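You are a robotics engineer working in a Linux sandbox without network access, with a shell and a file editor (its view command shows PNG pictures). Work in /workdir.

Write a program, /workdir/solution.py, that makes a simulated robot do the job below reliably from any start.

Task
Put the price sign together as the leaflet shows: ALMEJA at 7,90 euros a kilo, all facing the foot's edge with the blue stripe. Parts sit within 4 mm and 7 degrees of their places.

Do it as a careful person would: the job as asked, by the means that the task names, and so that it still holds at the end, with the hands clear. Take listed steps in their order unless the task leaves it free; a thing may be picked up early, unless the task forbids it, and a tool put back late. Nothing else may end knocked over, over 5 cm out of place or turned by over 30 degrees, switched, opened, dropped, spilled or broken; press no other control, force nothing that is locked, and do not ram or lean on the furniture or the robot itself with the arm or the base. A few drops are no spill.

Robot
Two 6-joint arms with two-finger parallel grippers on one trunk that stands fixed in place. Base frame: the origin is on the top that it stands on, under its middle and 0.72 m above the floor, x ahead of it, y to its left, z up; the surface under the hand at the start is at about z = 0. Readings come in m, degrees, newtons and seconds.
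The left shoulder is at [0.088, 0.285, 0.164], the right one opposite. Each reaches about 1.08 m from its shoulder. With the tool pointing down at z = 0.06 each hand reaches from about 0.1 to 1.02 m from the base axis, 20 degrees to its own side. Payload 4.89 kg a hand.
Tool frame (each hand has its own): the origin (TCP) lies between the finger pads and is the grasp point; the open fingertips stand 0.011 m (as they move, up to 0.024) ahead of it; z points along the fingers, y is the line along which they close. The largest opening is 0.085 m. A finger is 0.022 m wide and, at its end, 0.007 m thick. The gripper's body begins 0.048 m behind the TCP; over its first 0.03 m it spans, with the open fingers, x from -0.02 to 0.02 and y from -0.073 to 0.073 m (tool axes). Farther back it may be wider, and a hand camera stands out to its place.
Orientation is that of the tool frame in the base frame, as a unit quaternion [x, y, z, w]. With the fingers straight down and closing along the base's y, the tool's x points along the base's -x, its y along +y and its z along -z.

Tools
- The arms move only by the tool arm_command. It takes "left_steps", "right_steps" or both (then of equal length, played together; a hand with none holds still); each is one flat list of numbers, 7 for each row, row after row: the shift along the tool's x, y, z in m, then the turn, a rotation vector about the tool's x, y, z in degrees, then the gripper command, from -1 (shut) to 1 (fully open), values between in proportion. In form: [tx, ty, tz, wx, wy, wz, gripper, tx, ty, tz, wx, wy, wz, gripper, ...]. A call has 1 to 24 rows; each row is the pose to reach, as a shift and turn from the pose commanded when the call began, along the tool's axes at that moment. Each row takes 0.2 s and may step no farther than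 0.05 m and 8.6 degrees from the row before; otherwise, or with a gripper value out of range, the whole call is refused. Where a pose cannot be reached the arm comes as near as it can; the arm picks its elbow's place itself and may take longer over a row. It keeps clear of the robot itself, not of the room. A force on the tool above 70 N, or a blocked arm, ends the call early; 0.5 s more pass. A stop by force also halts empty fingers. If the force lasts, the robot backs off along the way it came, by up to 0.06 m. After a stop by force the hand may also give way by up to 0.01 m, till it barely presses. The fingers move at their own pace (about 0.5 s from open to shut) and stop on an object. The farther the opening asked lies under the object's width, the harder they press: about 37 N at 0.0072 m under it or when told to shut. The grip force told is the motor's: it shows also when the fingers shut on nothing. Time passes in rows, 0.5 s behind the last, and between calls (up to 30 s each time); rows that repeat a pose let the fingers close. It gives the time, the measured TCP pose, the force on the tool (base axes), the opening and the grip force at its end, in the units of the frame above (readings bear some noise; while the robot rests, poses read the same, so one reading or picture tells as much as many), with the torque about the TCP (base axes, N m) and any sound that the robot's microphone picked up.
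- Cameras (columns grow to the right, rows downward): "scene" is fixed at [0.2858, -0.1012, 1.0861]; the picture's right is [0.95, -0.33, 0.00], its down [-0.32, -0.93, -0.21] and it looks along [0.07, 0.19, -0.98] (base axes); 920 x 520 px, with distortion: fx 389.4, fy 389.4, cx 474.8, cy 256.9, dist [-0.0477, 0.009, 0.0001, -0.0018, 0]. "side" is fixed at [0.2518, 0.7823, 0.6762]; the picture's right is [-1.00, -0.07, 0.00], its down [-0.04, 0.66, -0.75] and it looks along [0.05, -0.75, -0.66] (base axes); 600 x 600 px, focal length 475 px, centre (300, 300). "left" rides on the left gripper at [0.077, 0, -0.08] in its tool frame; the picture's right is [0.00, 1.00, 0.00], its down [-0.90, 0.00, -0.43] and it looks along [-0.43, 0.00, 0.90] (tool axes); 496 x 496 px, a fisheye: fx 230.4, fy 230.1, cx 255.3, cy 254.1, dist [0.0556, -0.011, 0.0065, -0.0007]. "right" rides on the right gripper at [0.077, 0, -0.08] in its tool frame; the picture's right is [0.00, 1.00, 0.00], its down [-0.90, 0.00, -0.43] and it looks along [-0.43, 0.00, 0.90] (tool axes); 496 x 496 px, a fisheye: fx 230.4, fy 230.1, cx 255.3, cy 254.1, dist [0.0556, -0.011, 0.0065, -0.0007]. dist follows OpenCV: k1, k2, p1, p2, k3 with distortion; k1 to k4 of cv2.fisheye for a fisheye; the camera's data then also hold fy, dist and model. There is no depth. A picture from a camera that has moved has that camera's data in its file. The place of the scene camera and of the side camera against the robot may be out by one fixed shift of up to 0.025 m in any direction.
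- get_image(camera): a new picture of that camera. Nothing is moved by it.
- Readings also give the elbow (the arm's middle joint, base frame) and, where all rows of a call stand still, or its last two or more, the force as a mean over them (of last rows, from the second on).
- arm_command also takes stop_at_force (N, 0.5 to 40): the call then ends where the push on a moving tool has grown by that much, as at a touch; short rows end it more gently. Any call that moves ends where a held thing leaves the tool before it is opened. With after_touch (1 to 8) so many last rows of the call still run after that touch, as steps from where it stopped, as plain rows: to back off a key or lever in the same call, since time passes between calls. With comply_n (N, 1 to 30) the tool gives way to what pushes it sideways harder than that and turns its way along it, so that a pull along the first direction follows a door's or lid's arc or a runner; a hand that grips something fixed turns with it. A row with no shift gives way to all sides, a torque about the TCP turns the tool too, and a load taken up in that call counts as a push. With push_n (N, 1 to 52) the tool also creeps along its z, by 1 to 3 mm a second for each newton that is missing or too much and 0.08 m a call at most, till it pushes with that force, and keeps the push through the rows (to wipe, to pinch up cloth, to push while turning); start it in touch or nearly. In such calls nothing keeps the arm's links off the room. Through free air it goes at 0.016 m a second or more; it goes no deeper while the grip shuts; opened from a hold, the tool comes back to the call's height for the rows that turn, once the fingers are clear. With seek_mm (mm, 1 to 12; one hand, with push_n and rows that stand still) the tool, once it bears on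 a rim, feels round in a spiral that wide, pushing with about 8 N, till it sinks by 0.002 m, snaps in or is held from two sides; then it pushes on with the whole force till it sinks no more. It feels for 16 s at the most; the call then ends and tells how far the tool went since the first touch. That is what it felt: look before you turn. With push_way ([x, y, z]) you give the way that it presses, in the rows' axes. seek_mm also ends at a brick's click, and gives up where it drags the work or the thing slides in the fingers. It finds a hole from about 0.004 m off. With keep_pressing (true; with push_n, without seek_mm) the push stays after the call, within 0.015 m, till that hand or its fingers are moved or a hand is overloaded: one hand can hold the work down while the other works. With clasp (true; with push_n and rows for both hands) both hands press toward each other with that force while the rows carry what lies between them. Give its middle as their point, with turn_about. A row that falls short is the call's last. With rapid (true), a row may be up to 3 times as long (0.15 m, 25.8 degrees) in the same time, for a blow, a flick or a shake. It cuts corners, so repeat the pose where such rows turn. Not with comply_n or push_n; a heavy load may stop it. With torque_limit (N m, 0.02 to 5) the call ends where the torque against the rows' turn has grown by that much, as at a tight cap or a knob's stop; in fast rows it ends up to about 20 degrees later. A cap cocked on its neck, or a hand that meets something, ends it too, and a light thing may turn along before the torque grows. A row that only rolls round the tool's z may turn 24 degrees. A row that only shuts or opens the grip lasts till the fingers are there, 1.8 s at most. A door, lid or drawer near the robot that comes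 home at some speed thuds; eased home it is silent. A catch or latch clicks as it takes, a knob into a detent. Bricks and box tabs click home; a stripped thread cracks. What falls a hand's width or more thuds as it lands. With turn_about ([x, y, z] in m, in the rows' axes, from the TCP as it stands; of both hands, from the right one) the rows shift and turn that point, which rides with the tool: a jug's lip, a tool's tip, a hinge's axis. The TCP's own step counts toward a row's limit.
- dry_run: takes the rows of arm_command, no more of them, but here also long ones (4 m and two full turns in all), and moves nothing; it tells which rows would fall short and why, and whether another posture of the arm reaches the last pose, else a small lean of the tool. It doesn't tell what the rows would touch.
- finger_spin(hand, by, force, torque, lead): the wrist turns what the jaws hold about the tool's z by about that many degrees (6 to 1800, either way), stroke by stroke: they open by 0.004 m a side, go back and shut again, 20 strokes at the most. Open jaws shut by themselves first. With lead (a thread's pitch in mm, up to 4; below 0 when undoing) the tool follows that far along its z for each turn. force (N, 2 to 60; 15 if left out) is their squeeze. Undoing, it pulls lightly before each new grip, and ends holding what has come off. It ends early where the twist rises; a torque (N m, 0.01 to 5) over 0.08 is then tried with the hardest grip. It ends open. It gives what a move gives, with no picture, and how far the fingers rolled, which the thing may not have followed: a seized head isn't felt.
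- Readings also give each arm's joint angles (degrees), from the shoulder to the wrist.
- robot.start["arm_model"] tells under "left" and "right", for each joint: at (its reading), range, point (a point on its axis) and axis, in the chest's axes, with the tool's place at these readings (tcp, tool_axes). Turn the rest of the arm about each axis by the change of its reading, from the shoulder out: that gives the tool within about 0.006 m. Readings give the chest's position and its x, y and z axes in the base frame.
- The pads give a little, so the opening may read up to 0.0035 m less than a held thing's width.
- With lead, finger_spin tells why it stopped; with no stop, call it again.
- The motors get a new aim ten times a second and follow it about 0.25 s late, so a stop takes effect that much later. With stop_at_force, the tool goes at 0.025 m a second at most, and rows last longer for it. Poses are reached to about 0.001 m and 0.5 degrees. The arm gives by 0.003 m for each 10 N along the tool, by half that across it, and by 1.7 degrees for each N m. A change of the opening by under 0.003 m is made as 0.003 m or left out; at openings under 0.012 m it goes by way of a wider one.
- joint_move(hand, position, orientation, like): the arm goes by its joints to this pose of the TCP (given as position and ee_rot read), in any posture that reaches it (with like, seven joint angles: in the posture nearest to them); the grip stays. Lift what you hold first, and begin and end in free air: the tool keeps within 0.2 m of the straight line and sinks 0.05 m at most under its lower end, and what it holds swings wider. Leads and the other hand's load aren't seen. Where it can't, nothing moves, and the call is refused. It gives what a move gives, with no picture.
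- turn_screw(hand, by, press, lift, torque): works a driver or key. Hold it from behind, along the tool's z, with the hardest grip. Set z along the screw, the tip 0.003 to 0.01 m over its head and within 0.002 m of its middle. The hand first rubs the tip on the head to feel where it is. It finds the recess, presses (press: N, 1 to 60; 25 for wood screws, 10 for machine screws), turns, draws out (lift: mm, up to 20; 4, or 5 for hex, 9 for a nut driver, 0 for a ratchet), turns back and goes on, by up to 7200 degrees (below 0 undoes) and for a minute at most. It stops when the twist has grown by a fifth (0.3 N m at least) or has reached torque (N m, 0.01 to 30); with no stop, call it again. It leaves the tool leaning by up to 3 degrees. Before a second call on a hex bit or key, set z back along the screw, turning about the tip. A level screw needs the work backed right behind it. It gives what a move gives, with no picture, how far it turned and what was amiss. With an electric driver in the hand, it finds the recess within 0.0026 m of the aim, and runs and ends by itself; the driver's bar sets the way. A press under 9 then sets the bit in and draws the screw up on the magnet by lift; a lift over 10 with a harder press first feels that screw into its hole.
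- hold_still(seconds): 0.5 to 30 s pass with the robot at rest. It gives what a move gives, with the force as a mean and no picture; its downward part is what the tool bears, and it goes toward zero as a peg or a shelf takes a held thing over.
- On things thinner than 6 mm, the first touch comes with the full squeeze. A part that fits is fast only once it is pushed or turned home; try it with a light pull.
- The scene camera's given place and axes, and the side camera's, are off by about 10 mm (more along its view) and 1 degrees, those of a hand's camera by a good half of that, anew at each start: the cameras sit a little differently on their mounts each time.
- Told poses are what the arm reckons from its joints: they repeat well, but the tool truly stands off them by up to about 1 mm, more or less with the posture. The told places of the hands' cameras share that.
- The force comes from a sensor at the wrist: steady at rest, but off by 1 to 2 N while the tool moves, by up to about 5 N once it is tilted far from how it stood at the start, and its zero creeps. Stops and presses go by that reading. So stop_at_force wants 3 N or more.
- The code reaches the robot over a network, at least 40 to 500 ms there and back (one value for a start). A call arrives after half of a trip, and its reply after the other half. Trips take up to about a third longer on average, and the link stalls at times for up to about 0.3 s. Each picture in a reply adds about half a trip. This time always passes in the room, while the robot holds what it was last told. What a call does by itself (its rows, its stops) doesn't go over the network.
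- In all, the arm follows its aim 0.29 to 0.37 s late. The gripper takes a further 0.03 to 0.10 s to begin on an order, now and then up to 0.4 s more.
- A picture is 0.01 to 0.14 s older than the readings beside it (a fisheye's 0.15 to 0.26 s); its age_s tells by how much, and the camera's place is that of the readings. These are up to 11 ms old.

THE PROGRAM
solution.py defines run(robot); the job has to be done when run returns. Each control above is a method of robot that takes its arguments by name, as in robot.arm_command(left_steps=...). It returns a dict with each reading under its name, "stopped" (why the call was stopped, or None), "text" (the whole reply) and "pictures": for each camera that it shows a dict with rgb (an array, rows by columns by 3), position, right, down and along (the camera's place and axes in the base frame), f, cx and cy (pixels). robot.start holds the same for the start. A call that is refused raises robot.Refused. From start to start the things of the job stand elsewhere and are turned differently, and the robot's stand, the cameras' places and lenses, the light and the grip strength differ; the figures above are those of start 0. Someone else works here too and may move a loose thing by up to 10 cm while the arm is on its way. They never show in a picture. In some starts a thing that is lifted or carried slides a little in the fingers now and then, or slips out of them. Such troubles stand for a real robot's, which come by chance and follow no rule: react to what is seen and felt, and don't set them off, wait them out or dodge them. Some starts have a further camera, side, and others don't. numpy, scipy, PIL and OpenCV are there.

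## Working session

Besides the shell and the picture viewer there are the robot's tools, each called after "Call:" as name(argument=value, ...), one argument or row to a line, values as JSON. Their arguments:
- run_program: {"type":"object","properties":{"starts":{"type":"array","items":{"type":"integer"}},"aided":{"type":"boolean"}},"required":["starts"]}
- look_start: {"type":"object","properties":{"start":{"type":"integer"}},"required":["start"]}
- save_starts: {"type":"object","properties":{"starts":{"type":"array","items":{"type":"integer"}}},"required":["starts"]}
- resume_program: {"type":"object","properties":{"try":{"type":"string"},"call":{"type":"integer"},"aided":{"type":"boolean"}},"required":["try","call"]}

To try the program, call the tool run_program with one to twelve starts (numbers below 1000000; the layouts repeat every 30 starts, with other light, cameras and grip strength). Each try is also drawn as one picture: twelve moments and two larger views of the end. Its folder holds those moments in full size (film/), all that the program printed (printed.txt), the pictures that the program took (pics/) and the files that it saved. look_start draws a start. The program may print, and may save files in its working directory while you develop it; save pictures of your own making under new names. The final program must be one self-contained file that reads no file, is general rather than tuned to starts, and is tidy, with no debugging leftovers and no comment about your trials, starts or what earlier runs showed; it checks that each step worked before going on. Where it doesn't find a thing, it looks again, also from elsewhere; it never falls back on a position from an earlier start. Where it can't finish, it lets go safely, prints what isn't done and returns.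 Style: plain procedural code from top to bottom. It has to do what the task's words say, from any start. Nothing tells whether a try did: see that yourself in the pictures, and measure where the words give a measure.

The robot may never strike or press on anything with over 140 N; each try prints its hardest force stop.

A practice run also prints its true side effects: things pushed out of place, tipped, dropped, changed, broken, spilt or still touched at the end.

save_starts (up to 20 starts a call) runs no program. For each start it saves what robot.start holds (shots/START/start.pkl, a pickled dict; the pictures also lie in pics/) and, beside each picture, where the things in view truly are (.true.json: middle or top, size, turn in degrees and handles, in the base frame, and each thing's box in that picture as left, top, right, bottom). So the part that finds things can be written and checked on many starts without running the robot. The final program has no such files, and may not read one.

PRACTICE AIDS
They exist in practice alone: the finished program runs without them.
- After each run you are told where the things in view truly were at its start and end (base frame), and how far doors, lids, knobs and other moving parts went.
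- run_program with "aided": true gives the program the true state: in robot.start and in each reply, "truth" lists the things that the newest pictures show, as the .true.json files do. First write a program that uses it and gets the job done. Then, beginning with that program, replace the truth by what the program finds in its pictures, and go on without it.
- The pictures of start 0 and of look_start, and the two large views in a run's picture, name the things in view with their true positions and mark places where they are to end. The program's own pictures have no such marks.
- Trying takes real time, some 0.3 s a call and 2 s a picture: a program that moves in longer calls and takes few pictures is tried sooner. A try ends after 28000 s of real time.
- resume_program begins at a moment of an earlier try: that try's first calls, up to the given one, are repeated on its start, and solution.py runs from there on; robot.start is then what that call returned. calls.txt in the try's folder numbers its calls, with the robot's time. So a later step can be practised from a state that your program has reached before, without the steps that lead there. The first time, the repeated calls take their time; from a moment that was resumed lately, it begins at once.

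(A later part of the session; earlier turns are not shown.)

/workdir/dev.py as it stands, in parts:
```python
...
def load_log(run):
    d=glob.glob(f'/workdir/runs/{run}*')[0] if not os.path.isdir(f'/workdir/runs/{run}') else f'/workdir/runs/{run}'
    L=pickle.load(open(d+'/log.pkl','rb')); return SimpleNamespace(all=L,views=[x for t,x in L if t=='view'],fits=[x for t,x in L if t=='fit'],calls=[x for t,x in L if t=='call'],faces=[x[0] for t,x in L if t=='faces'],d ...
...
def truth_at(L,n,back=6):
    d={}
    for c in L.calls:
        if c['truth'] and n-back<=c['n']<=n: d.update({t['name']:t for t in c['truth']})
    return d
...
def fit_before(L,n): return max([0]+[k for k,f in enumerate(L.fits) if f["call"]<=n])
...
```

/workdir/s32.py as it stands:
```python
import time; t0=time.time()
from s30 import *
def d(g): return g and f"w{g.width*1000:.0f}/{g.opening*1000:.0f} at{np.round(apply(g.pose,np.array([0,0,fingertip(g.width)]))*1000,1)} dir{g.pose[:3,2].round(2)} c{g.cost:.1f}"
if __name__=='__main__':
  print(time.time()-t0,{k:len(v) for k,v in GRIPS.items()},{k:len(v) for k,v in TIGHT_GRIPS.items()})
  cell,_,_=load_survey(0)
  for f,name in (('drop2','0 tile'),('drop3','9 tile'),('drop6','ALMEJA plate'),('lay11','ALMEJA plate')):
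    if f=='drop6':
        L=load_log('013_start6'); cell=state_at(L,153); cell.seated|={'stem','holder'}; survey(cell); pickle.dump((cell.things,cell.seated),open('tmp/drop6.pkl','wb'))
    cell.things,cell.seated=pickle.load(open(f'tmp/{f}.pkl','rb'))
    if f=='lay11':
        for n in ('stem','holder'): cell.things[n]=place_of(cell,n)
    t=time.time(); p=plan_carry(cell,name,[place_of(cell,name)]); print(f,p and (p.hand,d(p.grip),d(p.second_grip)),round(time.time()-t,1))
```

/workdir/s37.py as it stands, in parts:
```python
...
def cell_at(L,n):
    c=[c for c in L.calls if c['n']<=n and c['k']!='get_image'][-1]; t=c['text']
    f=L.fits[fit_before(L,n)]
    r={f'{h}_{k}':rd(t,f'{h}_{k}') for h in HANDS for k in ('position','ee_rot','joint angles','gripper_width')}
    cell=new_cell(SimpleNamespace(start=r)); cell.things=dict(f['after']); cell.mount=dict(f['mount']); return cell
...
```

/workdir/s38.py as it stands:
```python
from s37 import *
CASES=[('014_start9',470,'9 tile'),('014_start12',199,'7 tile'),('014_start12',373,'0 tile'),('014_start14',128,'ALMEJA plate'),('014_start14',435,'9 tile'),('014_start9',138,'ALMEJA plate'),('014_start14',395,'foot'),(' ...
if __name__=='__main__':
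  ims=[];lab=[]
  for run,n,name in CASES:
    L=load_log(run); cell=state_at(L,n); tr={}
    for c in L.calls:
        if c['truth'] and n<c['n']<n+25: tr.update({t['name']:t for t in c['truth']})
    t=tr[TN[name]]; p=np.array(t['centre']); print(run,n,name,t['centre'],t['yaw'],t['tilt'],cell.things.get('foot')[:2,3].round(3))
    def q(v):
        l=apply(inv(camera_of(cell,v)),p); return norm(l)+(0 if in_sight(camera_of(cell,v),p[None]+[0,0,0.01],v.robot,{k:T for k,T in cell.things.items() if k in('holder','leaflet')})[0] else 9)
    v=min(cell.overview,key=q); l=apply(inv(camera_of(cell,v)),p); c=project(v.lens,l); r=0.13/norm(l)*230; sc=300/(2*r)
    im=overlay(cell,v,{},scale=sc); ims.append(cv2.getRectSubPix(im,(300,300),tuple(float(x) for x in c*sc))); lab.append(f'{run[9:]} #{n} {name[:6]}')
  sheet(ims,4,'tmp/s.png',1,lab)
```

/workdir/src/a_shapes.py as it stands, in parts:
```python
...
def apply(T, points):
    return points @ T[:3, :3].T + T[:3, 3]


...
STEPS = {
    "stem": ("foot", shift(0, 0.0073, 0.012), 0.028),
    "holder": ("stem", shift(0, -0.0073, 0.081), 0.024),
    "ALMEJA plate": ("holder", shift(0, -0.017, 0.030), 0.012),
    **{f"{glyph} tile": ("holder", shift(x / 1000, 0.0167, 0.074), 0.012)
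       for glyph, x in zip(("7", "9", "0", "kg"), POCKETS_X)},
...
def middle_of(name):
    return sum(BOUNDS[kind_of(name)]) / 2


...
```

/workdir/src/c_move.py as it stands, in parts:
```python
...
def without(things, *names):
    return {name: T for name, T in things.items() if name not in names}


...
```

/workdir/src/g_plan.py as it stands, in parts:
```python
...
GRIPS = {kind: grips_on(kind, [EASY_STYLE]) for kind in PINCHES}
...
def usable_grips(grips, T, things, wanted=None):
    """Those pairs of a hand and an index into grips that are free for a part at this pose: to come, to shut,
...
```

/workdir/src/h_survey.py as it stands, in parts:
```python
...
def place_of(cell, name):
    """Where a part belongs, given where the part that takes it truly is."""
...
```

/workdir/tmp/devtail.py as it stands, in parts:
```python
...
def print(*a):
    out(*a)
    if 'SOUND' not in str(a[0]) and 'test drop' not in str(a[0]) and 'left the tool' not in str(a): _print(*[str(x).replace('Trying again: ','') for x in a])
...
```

View /workdir/tmp/s.png

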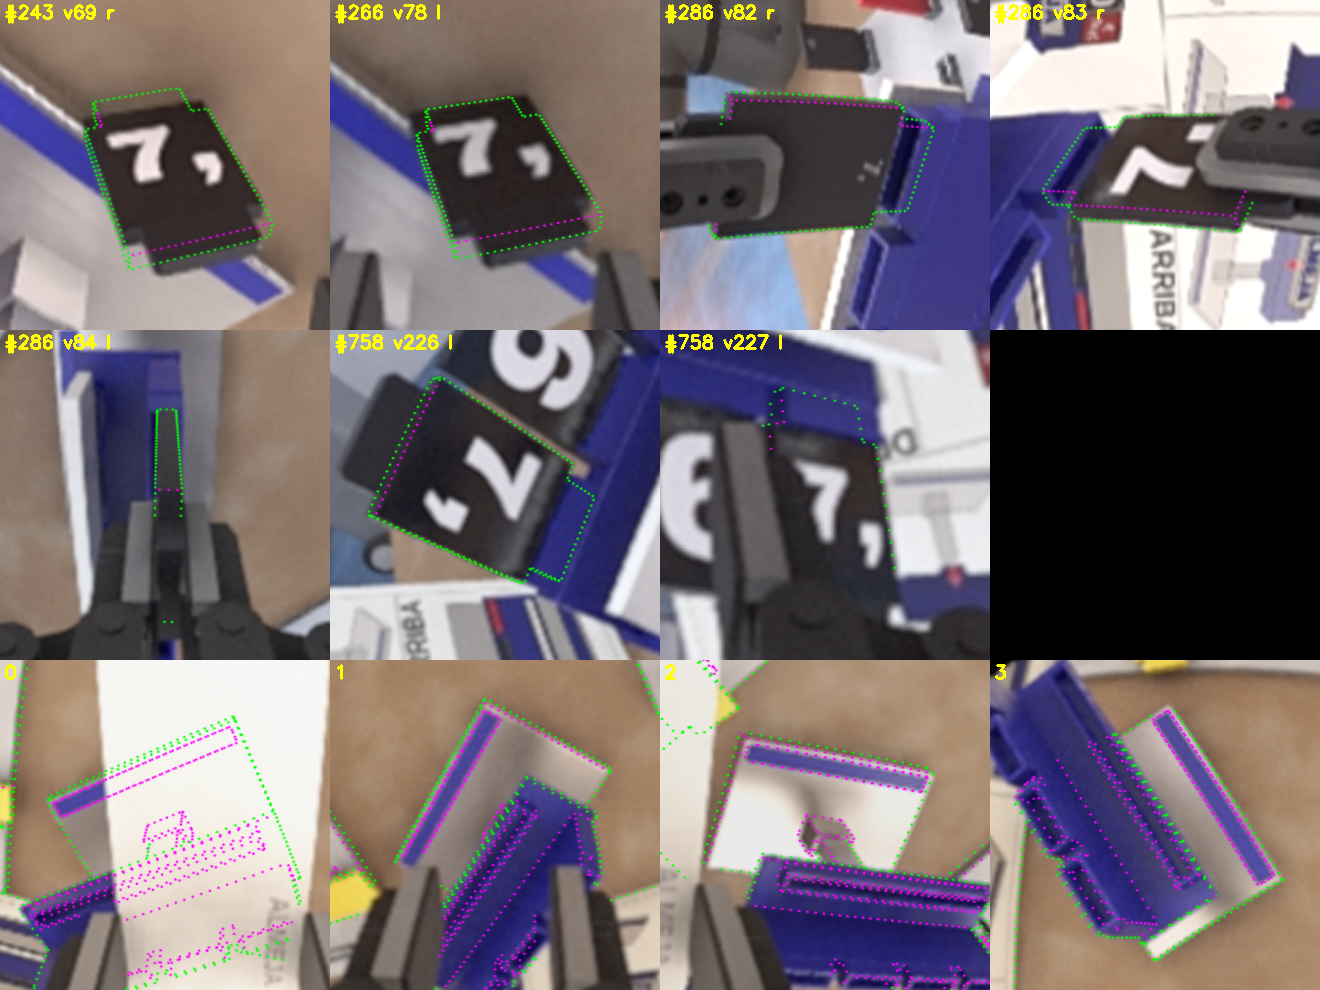

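```bash
cd /workdir && grep -B1 "foot has been" runs/016_start15/notes.txt runs/016_start17/notes.txt | grep TROUBLE | cut -c1-200; f(){ cut -c1-$2 runs/$1/notes.txt | grep -v "SOUND\|TROUBLE$\| aim \| held \| figure \| low \| high \|yellow"; }; f 016_start17 175 | sed -n '1,75p'
```

```text
runs/016_start15/notes.txt-#297 TROUBLE 9 tile:0.46/0.45 ~tile block:0.78/0.73 ~foot:0.00/0.00
runs/016_start15/notes.txt-#319 TROUBLE foot:0.70 leaflet:0.64 ALMEJA plate:0.84 9 tile:0.48/0.48 ~tile block:0.77/0.73 ~foot:0.00/0.00
runs/016_start15/notes.txt-#341 TROUBLE foot:0.69 leaflet:0.63 ALMEJA plate:0.81 9 tile:0.51/0.48 ~tile block:0.82/0.83 ~foot:0.00/0.00
runs/016_start15/notes.txt-#366 TROUBLE foot:0.70 leaflet:0.58 ALMEJA plate:0.81 9 tile:0.45/0.45 ~tile block:0.76/0.73 ~foot:0.00/0.00
runs/016_start17/notes.txt-#66 TROUBLE foot:0.71 leaflet:0.58 holder:0.58 ALMEJA plate:0.59 stem:0.01 stem:0.00 stem:0.57 stem:0.74/0.75 ~plate block:0.50/0.29 ~foot:0.00/0.00
runs/016_start17/notes.txt-#89 TROUBLE foot:0.71 leaflet:0.60 holder:0.58 ALMEJA plate:0.55 stem:0.52 stem:0.70/0.68 ~plate block:0.49/0.32 ~foot:0.00/0.00
#36 plan stem left w24 at[ 0  2 52] lean29 -> w24 at[ 0  2 52] lean120
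#43 TROUBLE foot:0.72 leaflet:0.00 leaflet:0.66 holder:0.00 holder:0.49 ALMEJA plate:0.57 stem:0.00 stem:0.61 foot:0.65/0.56 stem:0.01/0.00
Trying again: the stem is not where it should be.
#62 plan stem right w24 at[ 0 -2 52] lean0 => w12 at[ 0  0 85] lean0
#66 TROUBLE foot:0.71 leaflet:0.58 holder:0.58 ALMEJA plate:0.59 stem:0.01 stem:0.00 stem:0.57 stem:0.74/0.75 ~plate block:0.50/0.29 ~foot:0.00/0.00
Trying again: the foot has been moved.
#85 plan stem right w24 at[ 0 -2 52] lean4 => w12 at[ 0  0 20] lean180
#89 TROUBLE foot:0.71 leaflet:0.60 holder:0.58 ALMEJA plate:0.55 stem:0.52 stem:0.70/0.68 ~plate block:0.49/0.32 ~foot:0.00/0.00
Trying again: the foot has been moved.
#109 plan stem right w24 at[ 0 -3 32] lean2 => w12 at[ 0  0 63] lean0
#117 closed stem 0.0009807 0.0245 0.024 foot:0.69 leaflet:0.49 leaflet:0.00 leaflet:0.58 holder:0.60 ALMEJA plate:0.57 stem:0.58 stem:0.59/0.35 ~foot:0.50/0.32
Trying again: the stem slipped out of the right hand.
#144 plan stem right w24 at[ 0  2 52] lean17 => w12 at[ 0  0 85] lean0
#151 closed stem 0.0004726 0 0.024 foot:0.68 leaflet:0.59 holder:0.57 ALMEJA plate:0.55 stem:0.00 stem:0.00 stem:0.55 stem:0.66 stem:0.64/0.52 ~foot:0.47/0.47 ~holder:0.46/0.4
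Trying again: the right hand did not get the stem.
#173 plan holder right w13 at[ 0 17 60] lean15 -> w13 at[ 0 17 60] lean15
#180 closed holder 0.0005415 0.0129 0.013 foot:0.71 leaflet:0.68 holder:0.58 ALMEJA plate:0.60 stem:0.66 holder:0.52/0.50 ~plate block:0.53/0.34 ~holder:0.53/0.52
#207 plan stem right w24 at[ 0  2 52] lean18 => w12 at[ 0  0 20] lean180
#214 closed stem 0.0004698 0 0.024 foot:0.72 leaflet:0.76 holder:0.63 ALMEJA plate:0.56 stem:0.62 stem:0.60/0.53 ~foot:0.42/0.39
Trying again: the right hand did not get the stem.
#235 plan stem left w24 at[ 0  2 52] lean17 => w24 at[ 0  3 32] lean165
#242 closed stem 0.0007272 0 0.024 foot:0.70 leaflet:0.58 holder:0.65 ALMEJA plate:0.59 stem:0.67 stem:0.64/0.54 ~foot:0.57/0.57
Trying again: the left hand did not get the stem.
#264 plan stem left w25 at[ 0 -3 52] lean11 => w24 at[ 0 -3 32] lean180
#271 closed stem 0.0008614 0.0245 0.02528 foot:0.72 leaflet:0.62 holder:0.63 ALMEJA plate:0.57 stem:0.70 stem:0.67/0.45 ~foot:0.37/0.28
#282 closed stem 0.0004507 0.0252 0.024 stem:0.38/0.36
#303 done stem [-0.4, 2.0, -0.2, 1.6, 0.4, 0.1] foot:0.56/0.54 stem:0.39/0.33
#303 plan holder right w13 at[ 0 17 60] lean1 -> w13 at[ 0 17 60] lean0
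#311 closed holder 0.0006891 0.0133 0.013 holder:0.50/0.41 ~holder:0.49/0.45
#335 done holder [0.3, 1.2, 1.1, -0.2, -0.1, 0.2] foot:0.60/0.52 holder:0.61/0.53
#341 print ALMEJA plate 1.684
#341 plan ALMEJA plate right w6 at[ 0  0 25] lean2 -> w6 at[ 0  0 25] lean0
#348 closed ALMEJA plate 0.0003066 0.0061 0.006 ALMEJA plate:0.71/0.26 ~plate block:0.66/0.66
Trying again: the ALMEJA plate slipped out of the right hand.
#373 print ALMEJA plate 22.2 foot:0.59 leaflet:0.67 ALMEJA plate:0.00 ALMEJA plate:0.59 ALMEJA plate:0.78/0.64
#373 plan ALMEJA plate right w6 at[ 0  0 25] lean0 -> w6 at[ 0  0 25] lean0
#383 closed ALMEJA plate 0.0002811 0.0061 0.006 ALMEJA plate:0.89/0.92 ~plate block:0.67/0.66
Trying again: the ALMEJA plate slipped out of the right hand.
#406 print ALMEJA plate 1.724 foot:0.62 leaflet:0.56 ALMEJA plate:0.00 ALMEJA plate:0.56 ALMEJA plate:0.78/0.61
#406 plan ALMEJA plate right w6 at[ 0  0 25] lean2 -> w6 at[ 0  0 25] lean0
#410 TROUBLE ALMEJA plate:0.73/0.17
Trying again: the ALMEJA plate is not where it should be.
#427 plan ALMEJA plate right w6 at[ 0  0 25] lean2 -> w6 at[ 0  0 25] lean0
#434 closed ALMEJA plate 0.0006795 0.0061 0.006 foot:0.58 leaflet:0.64 ALMEJA plate:0.53 ALMEJA plate:0.83/0.88 ~plate block:0.66/0.63
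== TEST DROP ALMEJA plate
Trying again: test drop ALMEJA plate.
#460 TROUBLE foot:0.61 leaflet:0.68 ALMEJA plate:0.00 ALMEJA plate:0.19 ALMEJA plate:0.78 ALMEJA plate:0.57/0.11
Trying again: the ALMEJA plate is not where it should be.
#483 print ALMEJA plate 3.388 foot:0.63 leaflet:0.62 ALMEJA plate:0.27 ALMEJA plate:0.13 ALMEJA plate:0.69 ALMEJA plate:0.30/0.13
Trying again: the ALMEJA plate is out of reach.
#506 TROUBLE foot:0.63 leaflet:0.52 ALMEJA plate:0.55
Trying again: the ALMEJA plate is out of reach.
== SKIP ALMEJA plate
#527 print unread 2 tile 40.83 foot:0.60 leaflet:0.64 ALMEJA plate:0.54 unread 5 tile:0.61/0.58
#527 print unread 5 tile 40.83
#527 print kg tile 25.95
#529 print unread 1 tile 33.21 unread 1 tile:0.70/0.68
Trying again: the 7 tile is out of reach.
#548 TROUBLE foot:0.64 leaflet:0.66 ALMEJA plate:0.20 ALMEJA plate:0.68
Trying again: the 7 tile is out of reach.
#568 TROUBLE foot:0.62 leaflet:0.64 ALMEJA plate:0.68
Trying again: the 7 tile is out of reach.
#588 TROUBLE foot:0.60 leaflet:0.69 ALMEJA plate:0.56
Trying again: the 7 tile is out of reach.
#609 TROUBLE foot:0.65 leaflet:0.59 ALMEJA plate:0.45 ALMEJA plate:0.20 ALMEJA plate:0.64
Trying again: the 7 tile is out of reach.
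#628 TROUBLE foot:0.64 leaflet:0.67 ALMEJA plate:0.68
Trying again: the 7 tile is out of reach.
#647 TROUBLE foot:0.66 leaflet:0.65 ALMEJA plate:0.63
Trying again: the 7 tile is out of reach.
== SKIP 7 tile
#682 TROUBLE foot:0.63 leaflet:0.67 ALMEJA plate:0.64
Trying again: row 1 steps farther than a row can; nothing moved.
Trying again: the 9 tile is not to be seen.
#748 TROUBLE foot:0.57 leaflet:0.65 ALMEJA plate:0.59 unread 1 tile:0.55/0.56 unread 1 tile:0.62/0.61
```

```bash
cd /workdir && export OMP_NUM_THREADS=1 && grep -n "figure\|print" runs/016_start17/notes.txt | sed -n '6,24p' | cut -c1-120; cat > t2.py <<'E'
from s42 import *
L=load_log('016_start17')
for n in (151,214,242,271):
    f=L.fits[fit_before(L,n)]; t=truth_at(L,n)['sign stem']; T=f['after']['stem']; print(n,apply(T,middle_of('stem')).round(4),T[2,:3].round(2),t['centre'],t['tilt'],t['foot_top_z'],[ (rd(c['text'],'right_position'),rd(c['text'],'right_gripper_width')) for c in L.calls[n-2:n]])
for c in L.calls[676:683]: print(c['n'],c['k'],rd(c['text'],'left_joint angles'),rd(c['text'],'right_joint angles'),[l[:200] for l in c['text'].split('\n') if 'reach' in l or 'stopp' in l])
cell=cell_at(L,529); cell.seated|={'stem','holder'}; print(list(cell.things))
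name='7 tile'
if name not in cell.things: cell.things[name]=cell.things.pop('unread 0 tile')
th=without(cell.things,name)
print(len(usable_grips(GRIPS['tile'],cell.things[name],th)),[len(usable_grips(GRIPS['tile'],place_of(cell,n),th)) for n in STEPS if 'tile' in n],cell.things[name].round(3))
E
python t2.py
```

```text
79:#527 print unread 2 tile 40.83 foot:0.60 leaflet:0.64 ALMEJA plate:0.54 unread 5 tile:0.61/0.58
80:#527 figure 4 0.7986 9 0.5903
81:#527 print unread 5 tile 40.83
82:#527 figure 0 0.9037 9 0.7594
83:#527 print kg tile 25.95
84:#529 print unread 1 tile 33.21 unread 1 tile:0.70/0.68
85:#529 figure 7 0.8972 2 0.8072
122:#999 print 0 tile 5.965 foot:0.63 leaflet:0.67 ALMEJA plate:0.67 unread 1 tile:0.57/0.53 unread 1 tile:0.58/0.54 0 t
148:#1182 print 0 tile 49.05 foot:0.61 leaflet:0.66 ALMEJA plate:0.88 holder:0.71/0.71 0 tile:0.52/0.52
151 [ 0.1754 -0.1108  0.0058] [ 0.28  0.96 -0.  ] [0.177, -0.108, 0.006] 90 [0.0, 0.012] [([0.1818, -0.1079, 0.0304], 0.036), ([0.1829, -0.1069, 0.0349], 0.0)]
214 [ 0.1696 -0.1124  0.0065] [0.29 0.96 0.01] [0.171, -0.11, 0.006] 90 [0.0, 0.012] [([0.1763, -0.1095, 0.0313], 0.0364), ([0.1772, -0.1082, 0.0344], 0.0)]
242 [ 0.1631 -0.1131  0.0065] [0.29 0.96 0.02] [0.164, -0.112, 0.006] 90 [0.0, 0.012] [([0.4995, -0.4375, 0.3406], 0.036), ([0.4995, -0.4375, 0.3406], 0.036)]
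271 [ 0.1584 -0.1163  0.0082] [0.26 0.97 0.01] [0.159, -0.116, 0.006] 90 [0.0, 0.012] [([0.4986, -0.4371, 0.3407], 0.036), ([0.4986, -0.4371, 0.3407], 0.036)]
677 arm_command [-20.1, -10.1, 0.0, 100.1, 90.2, 89.9, 0.1] [-19.7, -9.9, 0.0, 99.9, 90.0, 90.4, 0.2] []
678 arm_command [31.3, -7.0, 0.0, 102.4, 99.0, 103.4, 4.5] [-19.7, -9.9, 0.0, 99.9, 90.0, 90.4, 0.2] []
679 arm_command [69.0, 21.3, 0.0, 107.3, 116.9, 128.7, 14.4] [-19.7, -9.9, 0.0, 99.9, 90.0, 90.4, 0.2] []
680 get_image None None []
681 arm_command [69.0, 21.3, 0.0, 107.3, 116.9, 128.7, 14.4] [-20.1, -9.9, 0.0, 99.8, 89.8, 89.9, -0.2] []
682 arm_command [69.0, 10.8, 0.0, 92.2, 91.4, 128.7, 14.3] [-20.1, -9.9, 0.0, 99.8, 89.8, 89.9, -0.2] ['left hand out of reach, approached as far as the arm can: row 8 (row 8: the arm would meet the other arm; short by 0.012 m and 0.0 degrees)']
683 arm_command [0.8, -10.1, 0.0, 105.6, 88.0, 106.3, -0.9] [-20.1, -9.9, 0.0, 99.8, 89.8, 89.9, -0.2] []
['foot', 'tile block', 'plate block', 'leaflet', 'holder', 'yellow plate', 'unread 1 tile', 'kg tile', 'stem', '4 tile', '0 tile']Traceback (most recent call last):
  File "/workdir/t2.py", line 8, in <module>
    if name not in cell.things: cell.things[name]=cell.things.pop('unread 0 tile')
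                                                  ~~~~~~~~~~~~~~~^^^^^^^^^^^^^^^^^
KeyError: 'unread 0 tile'
```

```bash
cd /workdir && ls && wc -l src/*.py && cat build.sh buildd.sh && cat tmp/devtail.py tmp/droptail.py
```

```text
all_truth.txt
bak
build.sh
buildd.sh
dev.py
ed.py
fake.py
fitdev.py
kin0.py
lib_cam.py
m1.py
m2.py
m3.py
m4.py
mv.py
pics
runs
s1.py
s10.py
s11.py
s12.py
s13.py
s14.py
s2.py
s20.py
s21.py
s22.py
s23.py
s24.py
s25.py
s26.py
s27.py
s28.py
s29.py
s3.py
s30.py
s31.py
s32.py
s33.py
s34.py
s35.py
s36.py
s37.py
s38.py
s39.py
s4.py
s40.py
s41.py
s42.py
s5.py
s6.py
s7.py
s8.py
s9.py
sheet.py
shots
solution.py
src
start0
t1.py
t2.py
tmp
  151 src/a_shapes.py
  130 src/b_arm.py
  241 src/c_move.py
  205 src/d_see.py
  139 src/e_find.py
   44 src/f_view.py
  185 src/g_plan.py
  239 src/h_survey.py
  321 src/i_do.py
 1655 total
cd /workdir; cat src/*.py tmp/devtail.py > solution.py; python -c "import solution"
cd /workdir; cat src/*.py tmp/devtail.py tmp/droptail.py > solution.py; python -c "import solution"


# ======== dev only
import pickle, time, traceback
PEND=[]; LOG=[]; CELL=[]; NP=[0]; NCALL=[0]
OUT=[]; _print=print
def out(*a): OUT.append(' '.join(map(str,a)))
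def print(*a):
    out(*a)
    if 'SOUND' not in str(a[0]) and 'test drop' not in str(a[0]) and 'left the tool' not in str(a): _print(*[str(x).replace('Trying again: ','') for x in a])
def _fmt(a):
    if isinstance(a,float): return f"{a:.4g}"
    if isinstance(a,np.ndarray) and a.shape==(6,): return str(np.round(np.r_[a[:3]*1000,np.degrees(a[3:])],1).tolist())
    return str(a)
def _grip(g,T):
    t=T@g.pose; return f"w{g.width*1000:.0f} at{np.round(apply(g.pose,np.array([0,0,fingertip(g.width)]))*1000).astype(int)} lean{np.degrees(np.arccos(-t[2,2])):.0f}"
def note(tag,*a):
    if tag=='locate' and len(a[0].split())>1 and 'ALM' not in a[0]: return
    if tag=='faces': LOG.append((tag,a)); return
    if tag=='plan':
        n,p,T,G=a; out(f'#{NCALL[0]} plan',n,p.hand,_grip(p.grip,T),'=>' if p.second_grip else '->',_grip(p.second_grip or p.grip,place_of(CELL[0],n) if STEPS[n][0] in CELL[0].seated else G)); return
    LOG.append(('note',(NCALL[0],tag,a)))
    if tag=='locate': PEND.append(f'{a[0]}:{a[1]:.2f}'); return
    if tag in('confirm','around'): PEND.append(f'{"~"*(tag=="around")}{a[0]}:{a[1]:.2f}/{a[2]:.2f}'); return
    out(f'#{NCALL[0]}',tag,*map(_fmt,a),*PEND); PEND.clear()
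_look=look
def look(cell,hand,**k):
    CELL[:]=[cell]
    v=_look(cell,hand,**k); v.n=NP[0]; NP[0]+=1
    ok,buf=cv2.imencode('.png',v.lens['rgb']); 
    LOG.append(('view',dict(n=v.n,hand=hand,png=buf,cam={k:x for k,x in v.lens.items() if k!='rgb'},tool=dict(cell.tool),joints=dict(cell.joints),width=dict(cell.width),robot=v.robot)))
    return v
_fit=fit
def fit(cell,views,things,leeways,blurs,slack=None,mounts=None):
    before=dict(things); m=dict(cell.mount); s=[v.slack for v in views]
    _fit(cell,views,things,leeways,blurs,slack,mounts)
    if things is cell.things or mounts is not None:
        LOG.append(('fit',dict(call=NCALL[0],views=[v.n for v in views],before=before,after=dict(things),leeways=leeways,blurs=blurs,mount0=m,mount=dict(cell.mount),slack0=s,slack=[v.slack for v in views],held=dict(cell.held))))
class Proxy:
    def __init__(s,r): s.r=r; s.start=r.start; s.Refused=r.Refused
    def __getattr__(s,k):
        def f(**kw):
            r=getattr(s.r,k)(**kw); NCALL[0]+=1
            if r.get('stopped') and 'as was asked' not in r['stopped']: print(f'#{NCALL[0]} STOP',r.get('stopped')[:70])
            LOG.append(('call',dict(n=NCALL[0],k=k,kw={a:b for a,b in kw.items() if 'steps' not in a},text=r.get('text'),truth=r.get('truth') if k=='get_image' else None)))
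            for l in (r.get('text') or '').split('\n'):
                if any(w in l for w in('ound','lick','hud','heard')): print(f'#{NCALL[0]} SOUND',l[:100])
            return r
        return f
_run=run
def run(robot):
    t=time.process_time()
    try: _run(Proxy(robot))
    except Exception: print(*PEND); print(traceback.format_exc()[-500:])
    print('cpu',round(time.process_time()-t),'pics',NP[0],'calls',NCALL[0])
    pickle.dump(LOG,open('log.pkl','wb')); open('notes.txt','w').write('\n'.join(OUT)+'\n')


# ======== dev only: lets each flat part fall once, to practise the recovery
DROPPED=set(); TRIES={}; _pick_up=pick_up; _assemble=assemble; RNG=np.random.default_rng()
def pick_up(cell,hand,name,grip):
    _pick_up(cell,hand,name,grip)
    if name not in DROPPED and kind_of(name) in DROPKINDS:
        DROPPED.add(name)
        glide(cell,hand,shift(*RNG.uniform(-0.02,0.02,2),0.06)@cell.tool[hand]@turn('x',RNG.uniform(-8,8))@turn('y',RNG.uniform(-8,8)))
        del cell.held[hand]; set_grip(cell,hand,0.04); out('== TEST DROP',name)
        raise Lost('test drop '+name)
def assemble(cell,name):
    TRIES[name]=TRIES.get(name,0)+1
    if TRIES[name]>7 and not cell.held and kind_of(name) in('plate','tile'):
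        print('== SKIP',name); del STEPS[name]; cell.things.pop(name,None); return
    _assemble(cell,name)
DROPKINDS=('plate','tile')
```

```bash
cd /workdir && cat src/a_shapes.py src/b_arm.py
```

```text
"""Puts the price sign together: stem into the foot, holder onto the stem, the ALMEJA plate into
the holder's slot, and the tiles 7, 9, 0 and euro/kg into its pockets.

Every thing is modelled as a set of boxes, and is found by fitting the edges of that model to the
pictures of the two hand cameras. A part is picked with a grip that also suits its place, or else
handed over in the air. The free hand watches each insertion. A pose is a 4 x 4 matrix.
"""
import itertools
from types import SimpleNamespace

import cv2
import numpy as np
from scipy.linalg import block_diag, eigh
from scipy.spatial.transform import Rotation

HANDS = ("left", "right")
OTHER = {"left": "right", "right": "left"}
UP = np.array([0.0, 0.0, 1.0])
inv = np.linalg.inv
norm = np.linalg.norm


# ---------------------------------------------------------------- poses

def pose(position=(0, 0, 0), axes=np.eye(3)):
    T = np.eye(4)
    T[:3, :3], T[:3, 3] = axes, position
    return T


def shift(x=0.0, y=0.0, z=0.0):
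    return pose((x, y, z))


def turn(axis, degrees):
    return pose(axes=Rotation.from_euler(axis, degrees, degrees=True).as_matrix())


def from_twist(twist):
    """The pose for a shift (m) and a rotation vector (rad)."""
    return pose(twist[:3], Rotation.from_rotvec(twist[3:]).as_matrix())


def to_twist(T):
    return np.r_[T[:3, 3], Rotation.from_matrix(T[:3, :3]).as_rotvec()]


def apply(T, points):
    return points @ T[:3, :3].T + T[:3, 3]


def apart(A, B):
    """How far two poses differ, in m and in degrees."""
    twist = to_twist(inv(A) @ B)
    return norm(twist[:3]), np.degrees(norm(twist[3:]))


def unit(v):
    return v / np.maximum(norm(v, axis=-1, keepdims=True), 1e-12)


def grid(*axes):
    return np.array(list(itertools.product(*axes)), float)


# ---------------------------------------------------------------- the things
# A thing's frame: the origin under its middle, x along it, z up, its front toward -y.

def box(length, depth, z0, z1, x=0.0, y=0.0):
    """A box given in mm, as its lowest and its highest corner in m."""
    return np.array([[x - length / 2, y - depth / 2, z0], [x + length / 2, y + depth / 2, z1]]) / 1000


def sleeve(length, depth, wall, z0, z1, x=0.0, y=0.0):
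    """The four walls round a hole of this length and depth."""
    return ([box(length + 2 * wall, wall, z0, z1, x, y + s * (depth + wall) / 2) for s in (-1, 1)]
            + [box(wall, depth, z0, z1, x + s * (length + wall) / 2, y) for s in (-1, 1)])


POCKETS_X = (-67.5, -22.5, 22.5, 67.5)
TILE_SLEEVES = grid((-37, 37), (-85, 0, 85))
PLATE_SLEEVES = grid((0,), (10, 95))
STRIPE = box(160, 14, 12.4, 12.5, y=-46.5)
STRIPE_LINE = grid(np.linspace(-0.07, 0.07, 15), [-0.0465], [0.0125])

# The shapes as they look.
SHAPES = {
    "foot": [box(169.6, 114.4, 0, 11.8)] + sleeve(27, 15, 2.7, 11.8, 40.3, y=7.3),
    "stem": [box(24, 12, 0, 105)],
    "holder": ([box(182, 48, 24, 29.6), box(174.6, 12.8, 29.6, 73.6, y=16.7)]
               + sleeve(27.2, 15, 2.6, 0, 24, y=7.3) + sleeve(153.4, 9.2, 1.6, 29.6, 41.4, y=-17)
               + [wall for x in POCKETS_X for wall in sleeve(33.6, 9.4, 1.7, 73.6, 86, x, 16.7)]),
    "plate": [box(170, 6, 11.5, 46), box(150, 6, 0, 11.5)],
    "tile": [box(41, 6, 13, 65), box(30, 6, 0, 13)],
    "tile block": ([box(140, 220, 0, 12)]
                   + [wall for x, y in TILE_SLEEVES for wall in sleeve(33.6, 9.4, 1.7, 12, 22, x, y)]),
    "plate block": ([box(200, 250, 0, 10), box(21, 10, 10, 40, y=-85)]
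                    + [wall for x, y in PLATE_SLEEVES for wall in sleeve(153.4, 8.4, 1.6, 10, 20, x, y)]),
    "leaflet": [box(420, 2, 0, 297)],
}

# The shapes to keep clear of, with their holes filled.
BULKS = dict(SHAPES, **{
    "foot": [box(170, 115, 0, 12), box(32.4, 20.4, 12, 40.3, y=7.3)],
    "holder": SHAPES["holder"][:2] + [box(32.4, 20.2, 0, 24, y=7.3), box(156.6, 12.4, 29.6, 41.4, y=-17),
                                      box(172, 12.8, 73.6, 86, y=16.7)],
    "tile block": [box(140, 220, 0, 12)] + [box(37, 13, 12, 22, x, y) for x, y in TILE_SLEEVES],
    "plate block": SHAPES["plate block"][:2] + [box(157, 12, 10, 20, x, y) for x, y in PLATE_SLEEVES],
    "leaflet": [box(430, 170, -10, 305, y=80)],
})

# The steps of the leaflet: the part, what takes it, its pose there, and how deep it goes in (m).
STEPS = {
    "stem": ("foot", shift(0, 0.0073, 0.012), 0.028),
    "holder": ("stem", shift(0, -0.0073, 0.081), 0.024),
    "ALMEJA plate": ("holder", shift(0, -0.017, 0.030), 0.012),
    **{f"{glyph} tile": ("holder", shift(x / 1000, 0.0167, 0.074), 0.012)
       for glyph, x in zip(("7", "9", "0", "kg"), POCKETS_X)},
}


def kind_of(name):
    return name if name in SHAPES else name.split()[-1]


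BOUNDS = {kind: (np.min(boxes, axis=(0, 1)), np.max(boxes, axis=(0, 1))) for kind, boxes in SHAPES.items()}


def middle_of(name):
    return sum(BOUNDS[kind_of(name)]) / 2


def extent_of(name):
    low, high = BOUNDS[kind_of(name)]
    return high - low


def about_middle(name, T):
    """A move that is given about a thing's middle, in the thing's frame."""
    return pose(middle_of(name)) @ T @ pose(-middle_of(name))


def box_distance(boxes, points):
    """The signed distance of each point from the nearest box."""
    best = np.full(points.shape[:-1], np.inf)
    for low, high in boxes:
        out = np.abs(points - (low + high) / 2) - (high - low) / 2
        x, y, z = out[..., 0], out[..., 1], out[..., 2]
        outside = np.sqrt(np.maximum(x, 0) ** 2 + np.maximum(y, 0) ** 2 + np.maximum(z, 0) ** 2)
        best = np.minimum(best, outside + np.minimum(np.maximum(np.maximum(x, y), z), 0))
    return best


# ---------------------------------------------------------------- the robot
# The left arm is the mirror image of the right one. Bodies are sets of balls: rows of x, y, z, radius.

MIRROR = {"left": np.diag([1.0, -1, 1, 1]), "right": np.eye(4)}
SHOULDER = np.array([0.06, -0.42, 0.164])
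UPPER_ARM, FOREARM, WRIST_OFFSET, WRIST_LINK, TOOL_LENGTH = 0.425, 0.392, 0.134, 0.100, 0.242
JOINT_LOW = np.radians([-120, -85, 12, -55, 22, -168])
JOINT_HIGH = np.radians([120, 100, 158, 262, 158, 168])
FULL_OPENING = 0.085
CAMERA_ON_TOOL = pose((0.077, 0, -0.08), np.array([[0, 1, 0], [-0.9023, 0, -0.431], [-0.431, 0, 0.9023]]).T)
TOOL_DOWN = turn("y", 180)


def arm_frames(q):
    """Of the right arm: the sideways direction, the elbow, the three wrist points and the tool's pose."""
    ahead, side = np.array([np.cos(q[0]), np.sin(q[0]), 0]), np.array([-np.sin(q[0]), np.cos(q[0]), 0])
    upper, fore, wrist = (np.sin(a) * ahead + np.cos(a) * UP for a in (q[1], q[1] + q[2], q[1] + q[2] - q[3]))
    link = np.cross(side, wrist)
    elbow = SHOULDER + UPPER_ARM * upper
    first = elbow + FOREARM * fore
    second = first + WRIST_OFFSET * side
    third = second + WRIST_LINK * link
    z = np.cos(q[4]) * side - np.sin(q[4]) * wrist
    x = -np.cos(q[5]) * link - np.sin(q[5]) * np.cross(z, link)
    return side, elbow, first, second, third, pose(third + TOOL_LENGTH * z, np.c_[x, np.cross(z, x), z])


def tool_at(hand, q):
    return MIRROR[hand] @ arm_frames(q)[-1] @ MIRROR[hand]


def joints_for(hand, tool):
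    """The joint angles that give this tool pose, or None if it is out of reach."""
    T = MIRROR[hand] @ tool @ MIRROR[hand]
    x, z = T[:3, 0], T[:3, 2]
    third = T[:3, 3] - TOOL_LENGTH * z - SHOULDER
    radius = np.hypot(third[0], third[1])
    if radius < WRIST_OFFSET + 0.03:
        return None
    swing = np.arctan2(third[1], third[0]) - np.arcsin(WRIST_OFFSET / radius)
    ahead, side = np.array([np.cos(swing), np.sin(swing), 0]), np.array([-np.sin(swing), np.cos(swing), 0])
    pitch = np.arctan2(-z @ ahead, -z[2])
    link = np.cos(pitch) * ahead - np.sin(pitch) * UP
    first = third - WRIST_LINK * link
    out, high = first @ ahead, first[2]
    bend = np.arccos(np.clip((out ** 2 + high ** 2 - UPPER_ARM ** 2 - FOREARM ** 2) / (2 * UPPER_ARM * FOREARM), -1, 1))
    lift = np.arctan2(out, high) - np.arctan2(FOREARM * np.sin(bend), UPPER_ARM + FOREARM * np.cos(bend))
    q = np.array([swing, lift, bend, lift + bend - pitch, np.arccos(np.clip(z @ side, -1, 1)),
                  np.arctan2(np.cross(x, link) @ z, -link @ x)])
    return q if np.all((q > JOINT_LOW) & (q < JOINT_HIGH)) else None


def strain(q):
    """A cost for a posture that is near a joint's limit, or has the wrist over on the other arm's side."""
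    margins = np.minimum(q - JOINT_LOW, JOINT_HIGH - q)
    return np.maximum(0.3 - margins, 0).sum() + 2 * max(arm_frames(q)[4][1], 0)


def rod(start, end, radius, count):
    return np.c_[np.linspace(start, end, count), np.full(count, radius)]


def moved(T, balls):
    return np.c_[apply(T, balls[:, :3]), balls[:, 3]]


def arm_balls(hand, q):
    """The arm from its shoulder to its flange."""
    side, elbow, first, second, third, tool = arm_frames(q)
    link, z = (third - second) / WRIST_LINK, tool[:3, 2]
    return moved(MIRROR[hand], np.vstack([
        rod(SHOULDER + 0.05 * side, SHOULDER + 0.165 * side, 0.078, 5),
        rod(SHOULDER + 0.138 * side, elbow + 0.138 * side, 0.056, 11),
        rod(elbow - 0.005 * side, elbow + 0.165 * side, 0.064, 5),
        rod(elbow + 0.007 * side, first + 0.007 * side, 0.047, 11),
        rod(first - 0.02 * side, second, 0.047, 6),
        rod(second - 0.03 * link, third, 0.047, 5),
        rod(third - 0.03 * z, third + 0.085 * z, 0.045, 5)]))


SHOULDER_END, UPPER_ARM_END, FOREARM_END, ARM_END = 6, 16, 32, 48      # rows of arm_balls
BASE_BALLS = {hand: moved(MIRROR[hand], np.vstack([rod(SHOULDER * [1, 1, 0], SHOULDER * [1, 1, 0.3], 0.078, 2),
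                                                   rod(SHOULDER * [1, 1, 0.6], SHOULDER * [1, 1, 1.15], 0.066, 3)]))
              for hand in HANDS}
MAST_BALLS = np.vstack([rod((0, 0, 0), (0.005, 0, 0.1), 0.056, 4), rod((-0.02, 0, 0.14), (-0.12, 0, 0.9), 0.05, 16)])


def fingertip(opening):
    """How far the fingertips stand ahead of the TCP at this opening."""
    return np.sqrt(0.057 ** 2 - (opening / 2 - 0.0052) ** 2) - 0.0323


def gripper_balls(opening):
    """The gripper with its camera, in the tool's frame. The pads come first and the body last."""
    y, tip = opening / 2, fingertip(opening)
    spread = opening / FULL_OPENING
    knuckle = (0.055 + 0.010 * spread ** 0.7, -0.060 - 0.025 * spread)
    pad = np.c_[grid(np.linspace(-0.008, 0.008, 4), [y + 0.0035], tip - np.linspace(0.003, 0.034, 6)), np.full(24, 0.0035)]
    finger = np.vstack([rod((x, y + 0.007, tip - 0.012), (x, y + 0.007, tip - 0.036), 0.0065, 4) for x in (-0.003, 0.003)]
                       + [rod((x, y + 0.010, tip - 0.046), (x, 0.014, -0.075), 0.009, 5) for x in (-0.0105, 0.0105)]
                       + [rod((x, y + 0.023, tip - 0.049), (x, *knuckle), 0.010, 5) for x in (-0.006, 0.006)])
    body = np.vstack([rod((0, -0.008, -0.068), (0, 0.008, -0.068), 0.021, 2),
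                      rod((0, -0.028, -0.085), (0, 0.028, -0.085), 0.022, 3),
                      rod((0, 0, -0.118), (0, 0, -0.16), 0.041, 3),
                      rod((-0.042, 0, -0.096), (-0.042, 0, -0.108), 0.023, 2),
                      rod((0.045, 0, -0.115), (0.065, 0, -0.104), 0.012, 2),
                      [[0.083, 0, -0.094, 0.024]]])
    return np.vstack([pad, pad * [1, -1, 1, 1], finger, finger * [1, -1, 1, 1], body])


PAD_BALLS, BODY_BALLS = 48, 13


def part_balls(name):
    """Balls that fill a part, in its own frame."""
    balls = []
    for low, high in BULKS[kind_of(name)]:
        radius = np.min(high - low) / 2
        points = grid(*(np.unique(np.linspace(a + radius, b - radius, int((b - a) / 0.014) + 2).round(5))
                        for a, b in zip(low, high)))
        balls.append(np.c_[points, np.full(len(points), radius)])
    return np.vstack(balls)


def ball_gaps(a, b):
    """The gap from each of the balls a (..., 4) to the nearest of the balls b (n, 4)."""
    squared = (a[..., :3] ** 2).sum(-1)[..., None] + (b[:, :3] ** 2).sum(-1) - 2 * a[..., :3] @ b[:, :3].T
    return (np.sqrt(np.maximum(squared, 0)) - b[:, 3]).min(-1) - a[..., 3]
```

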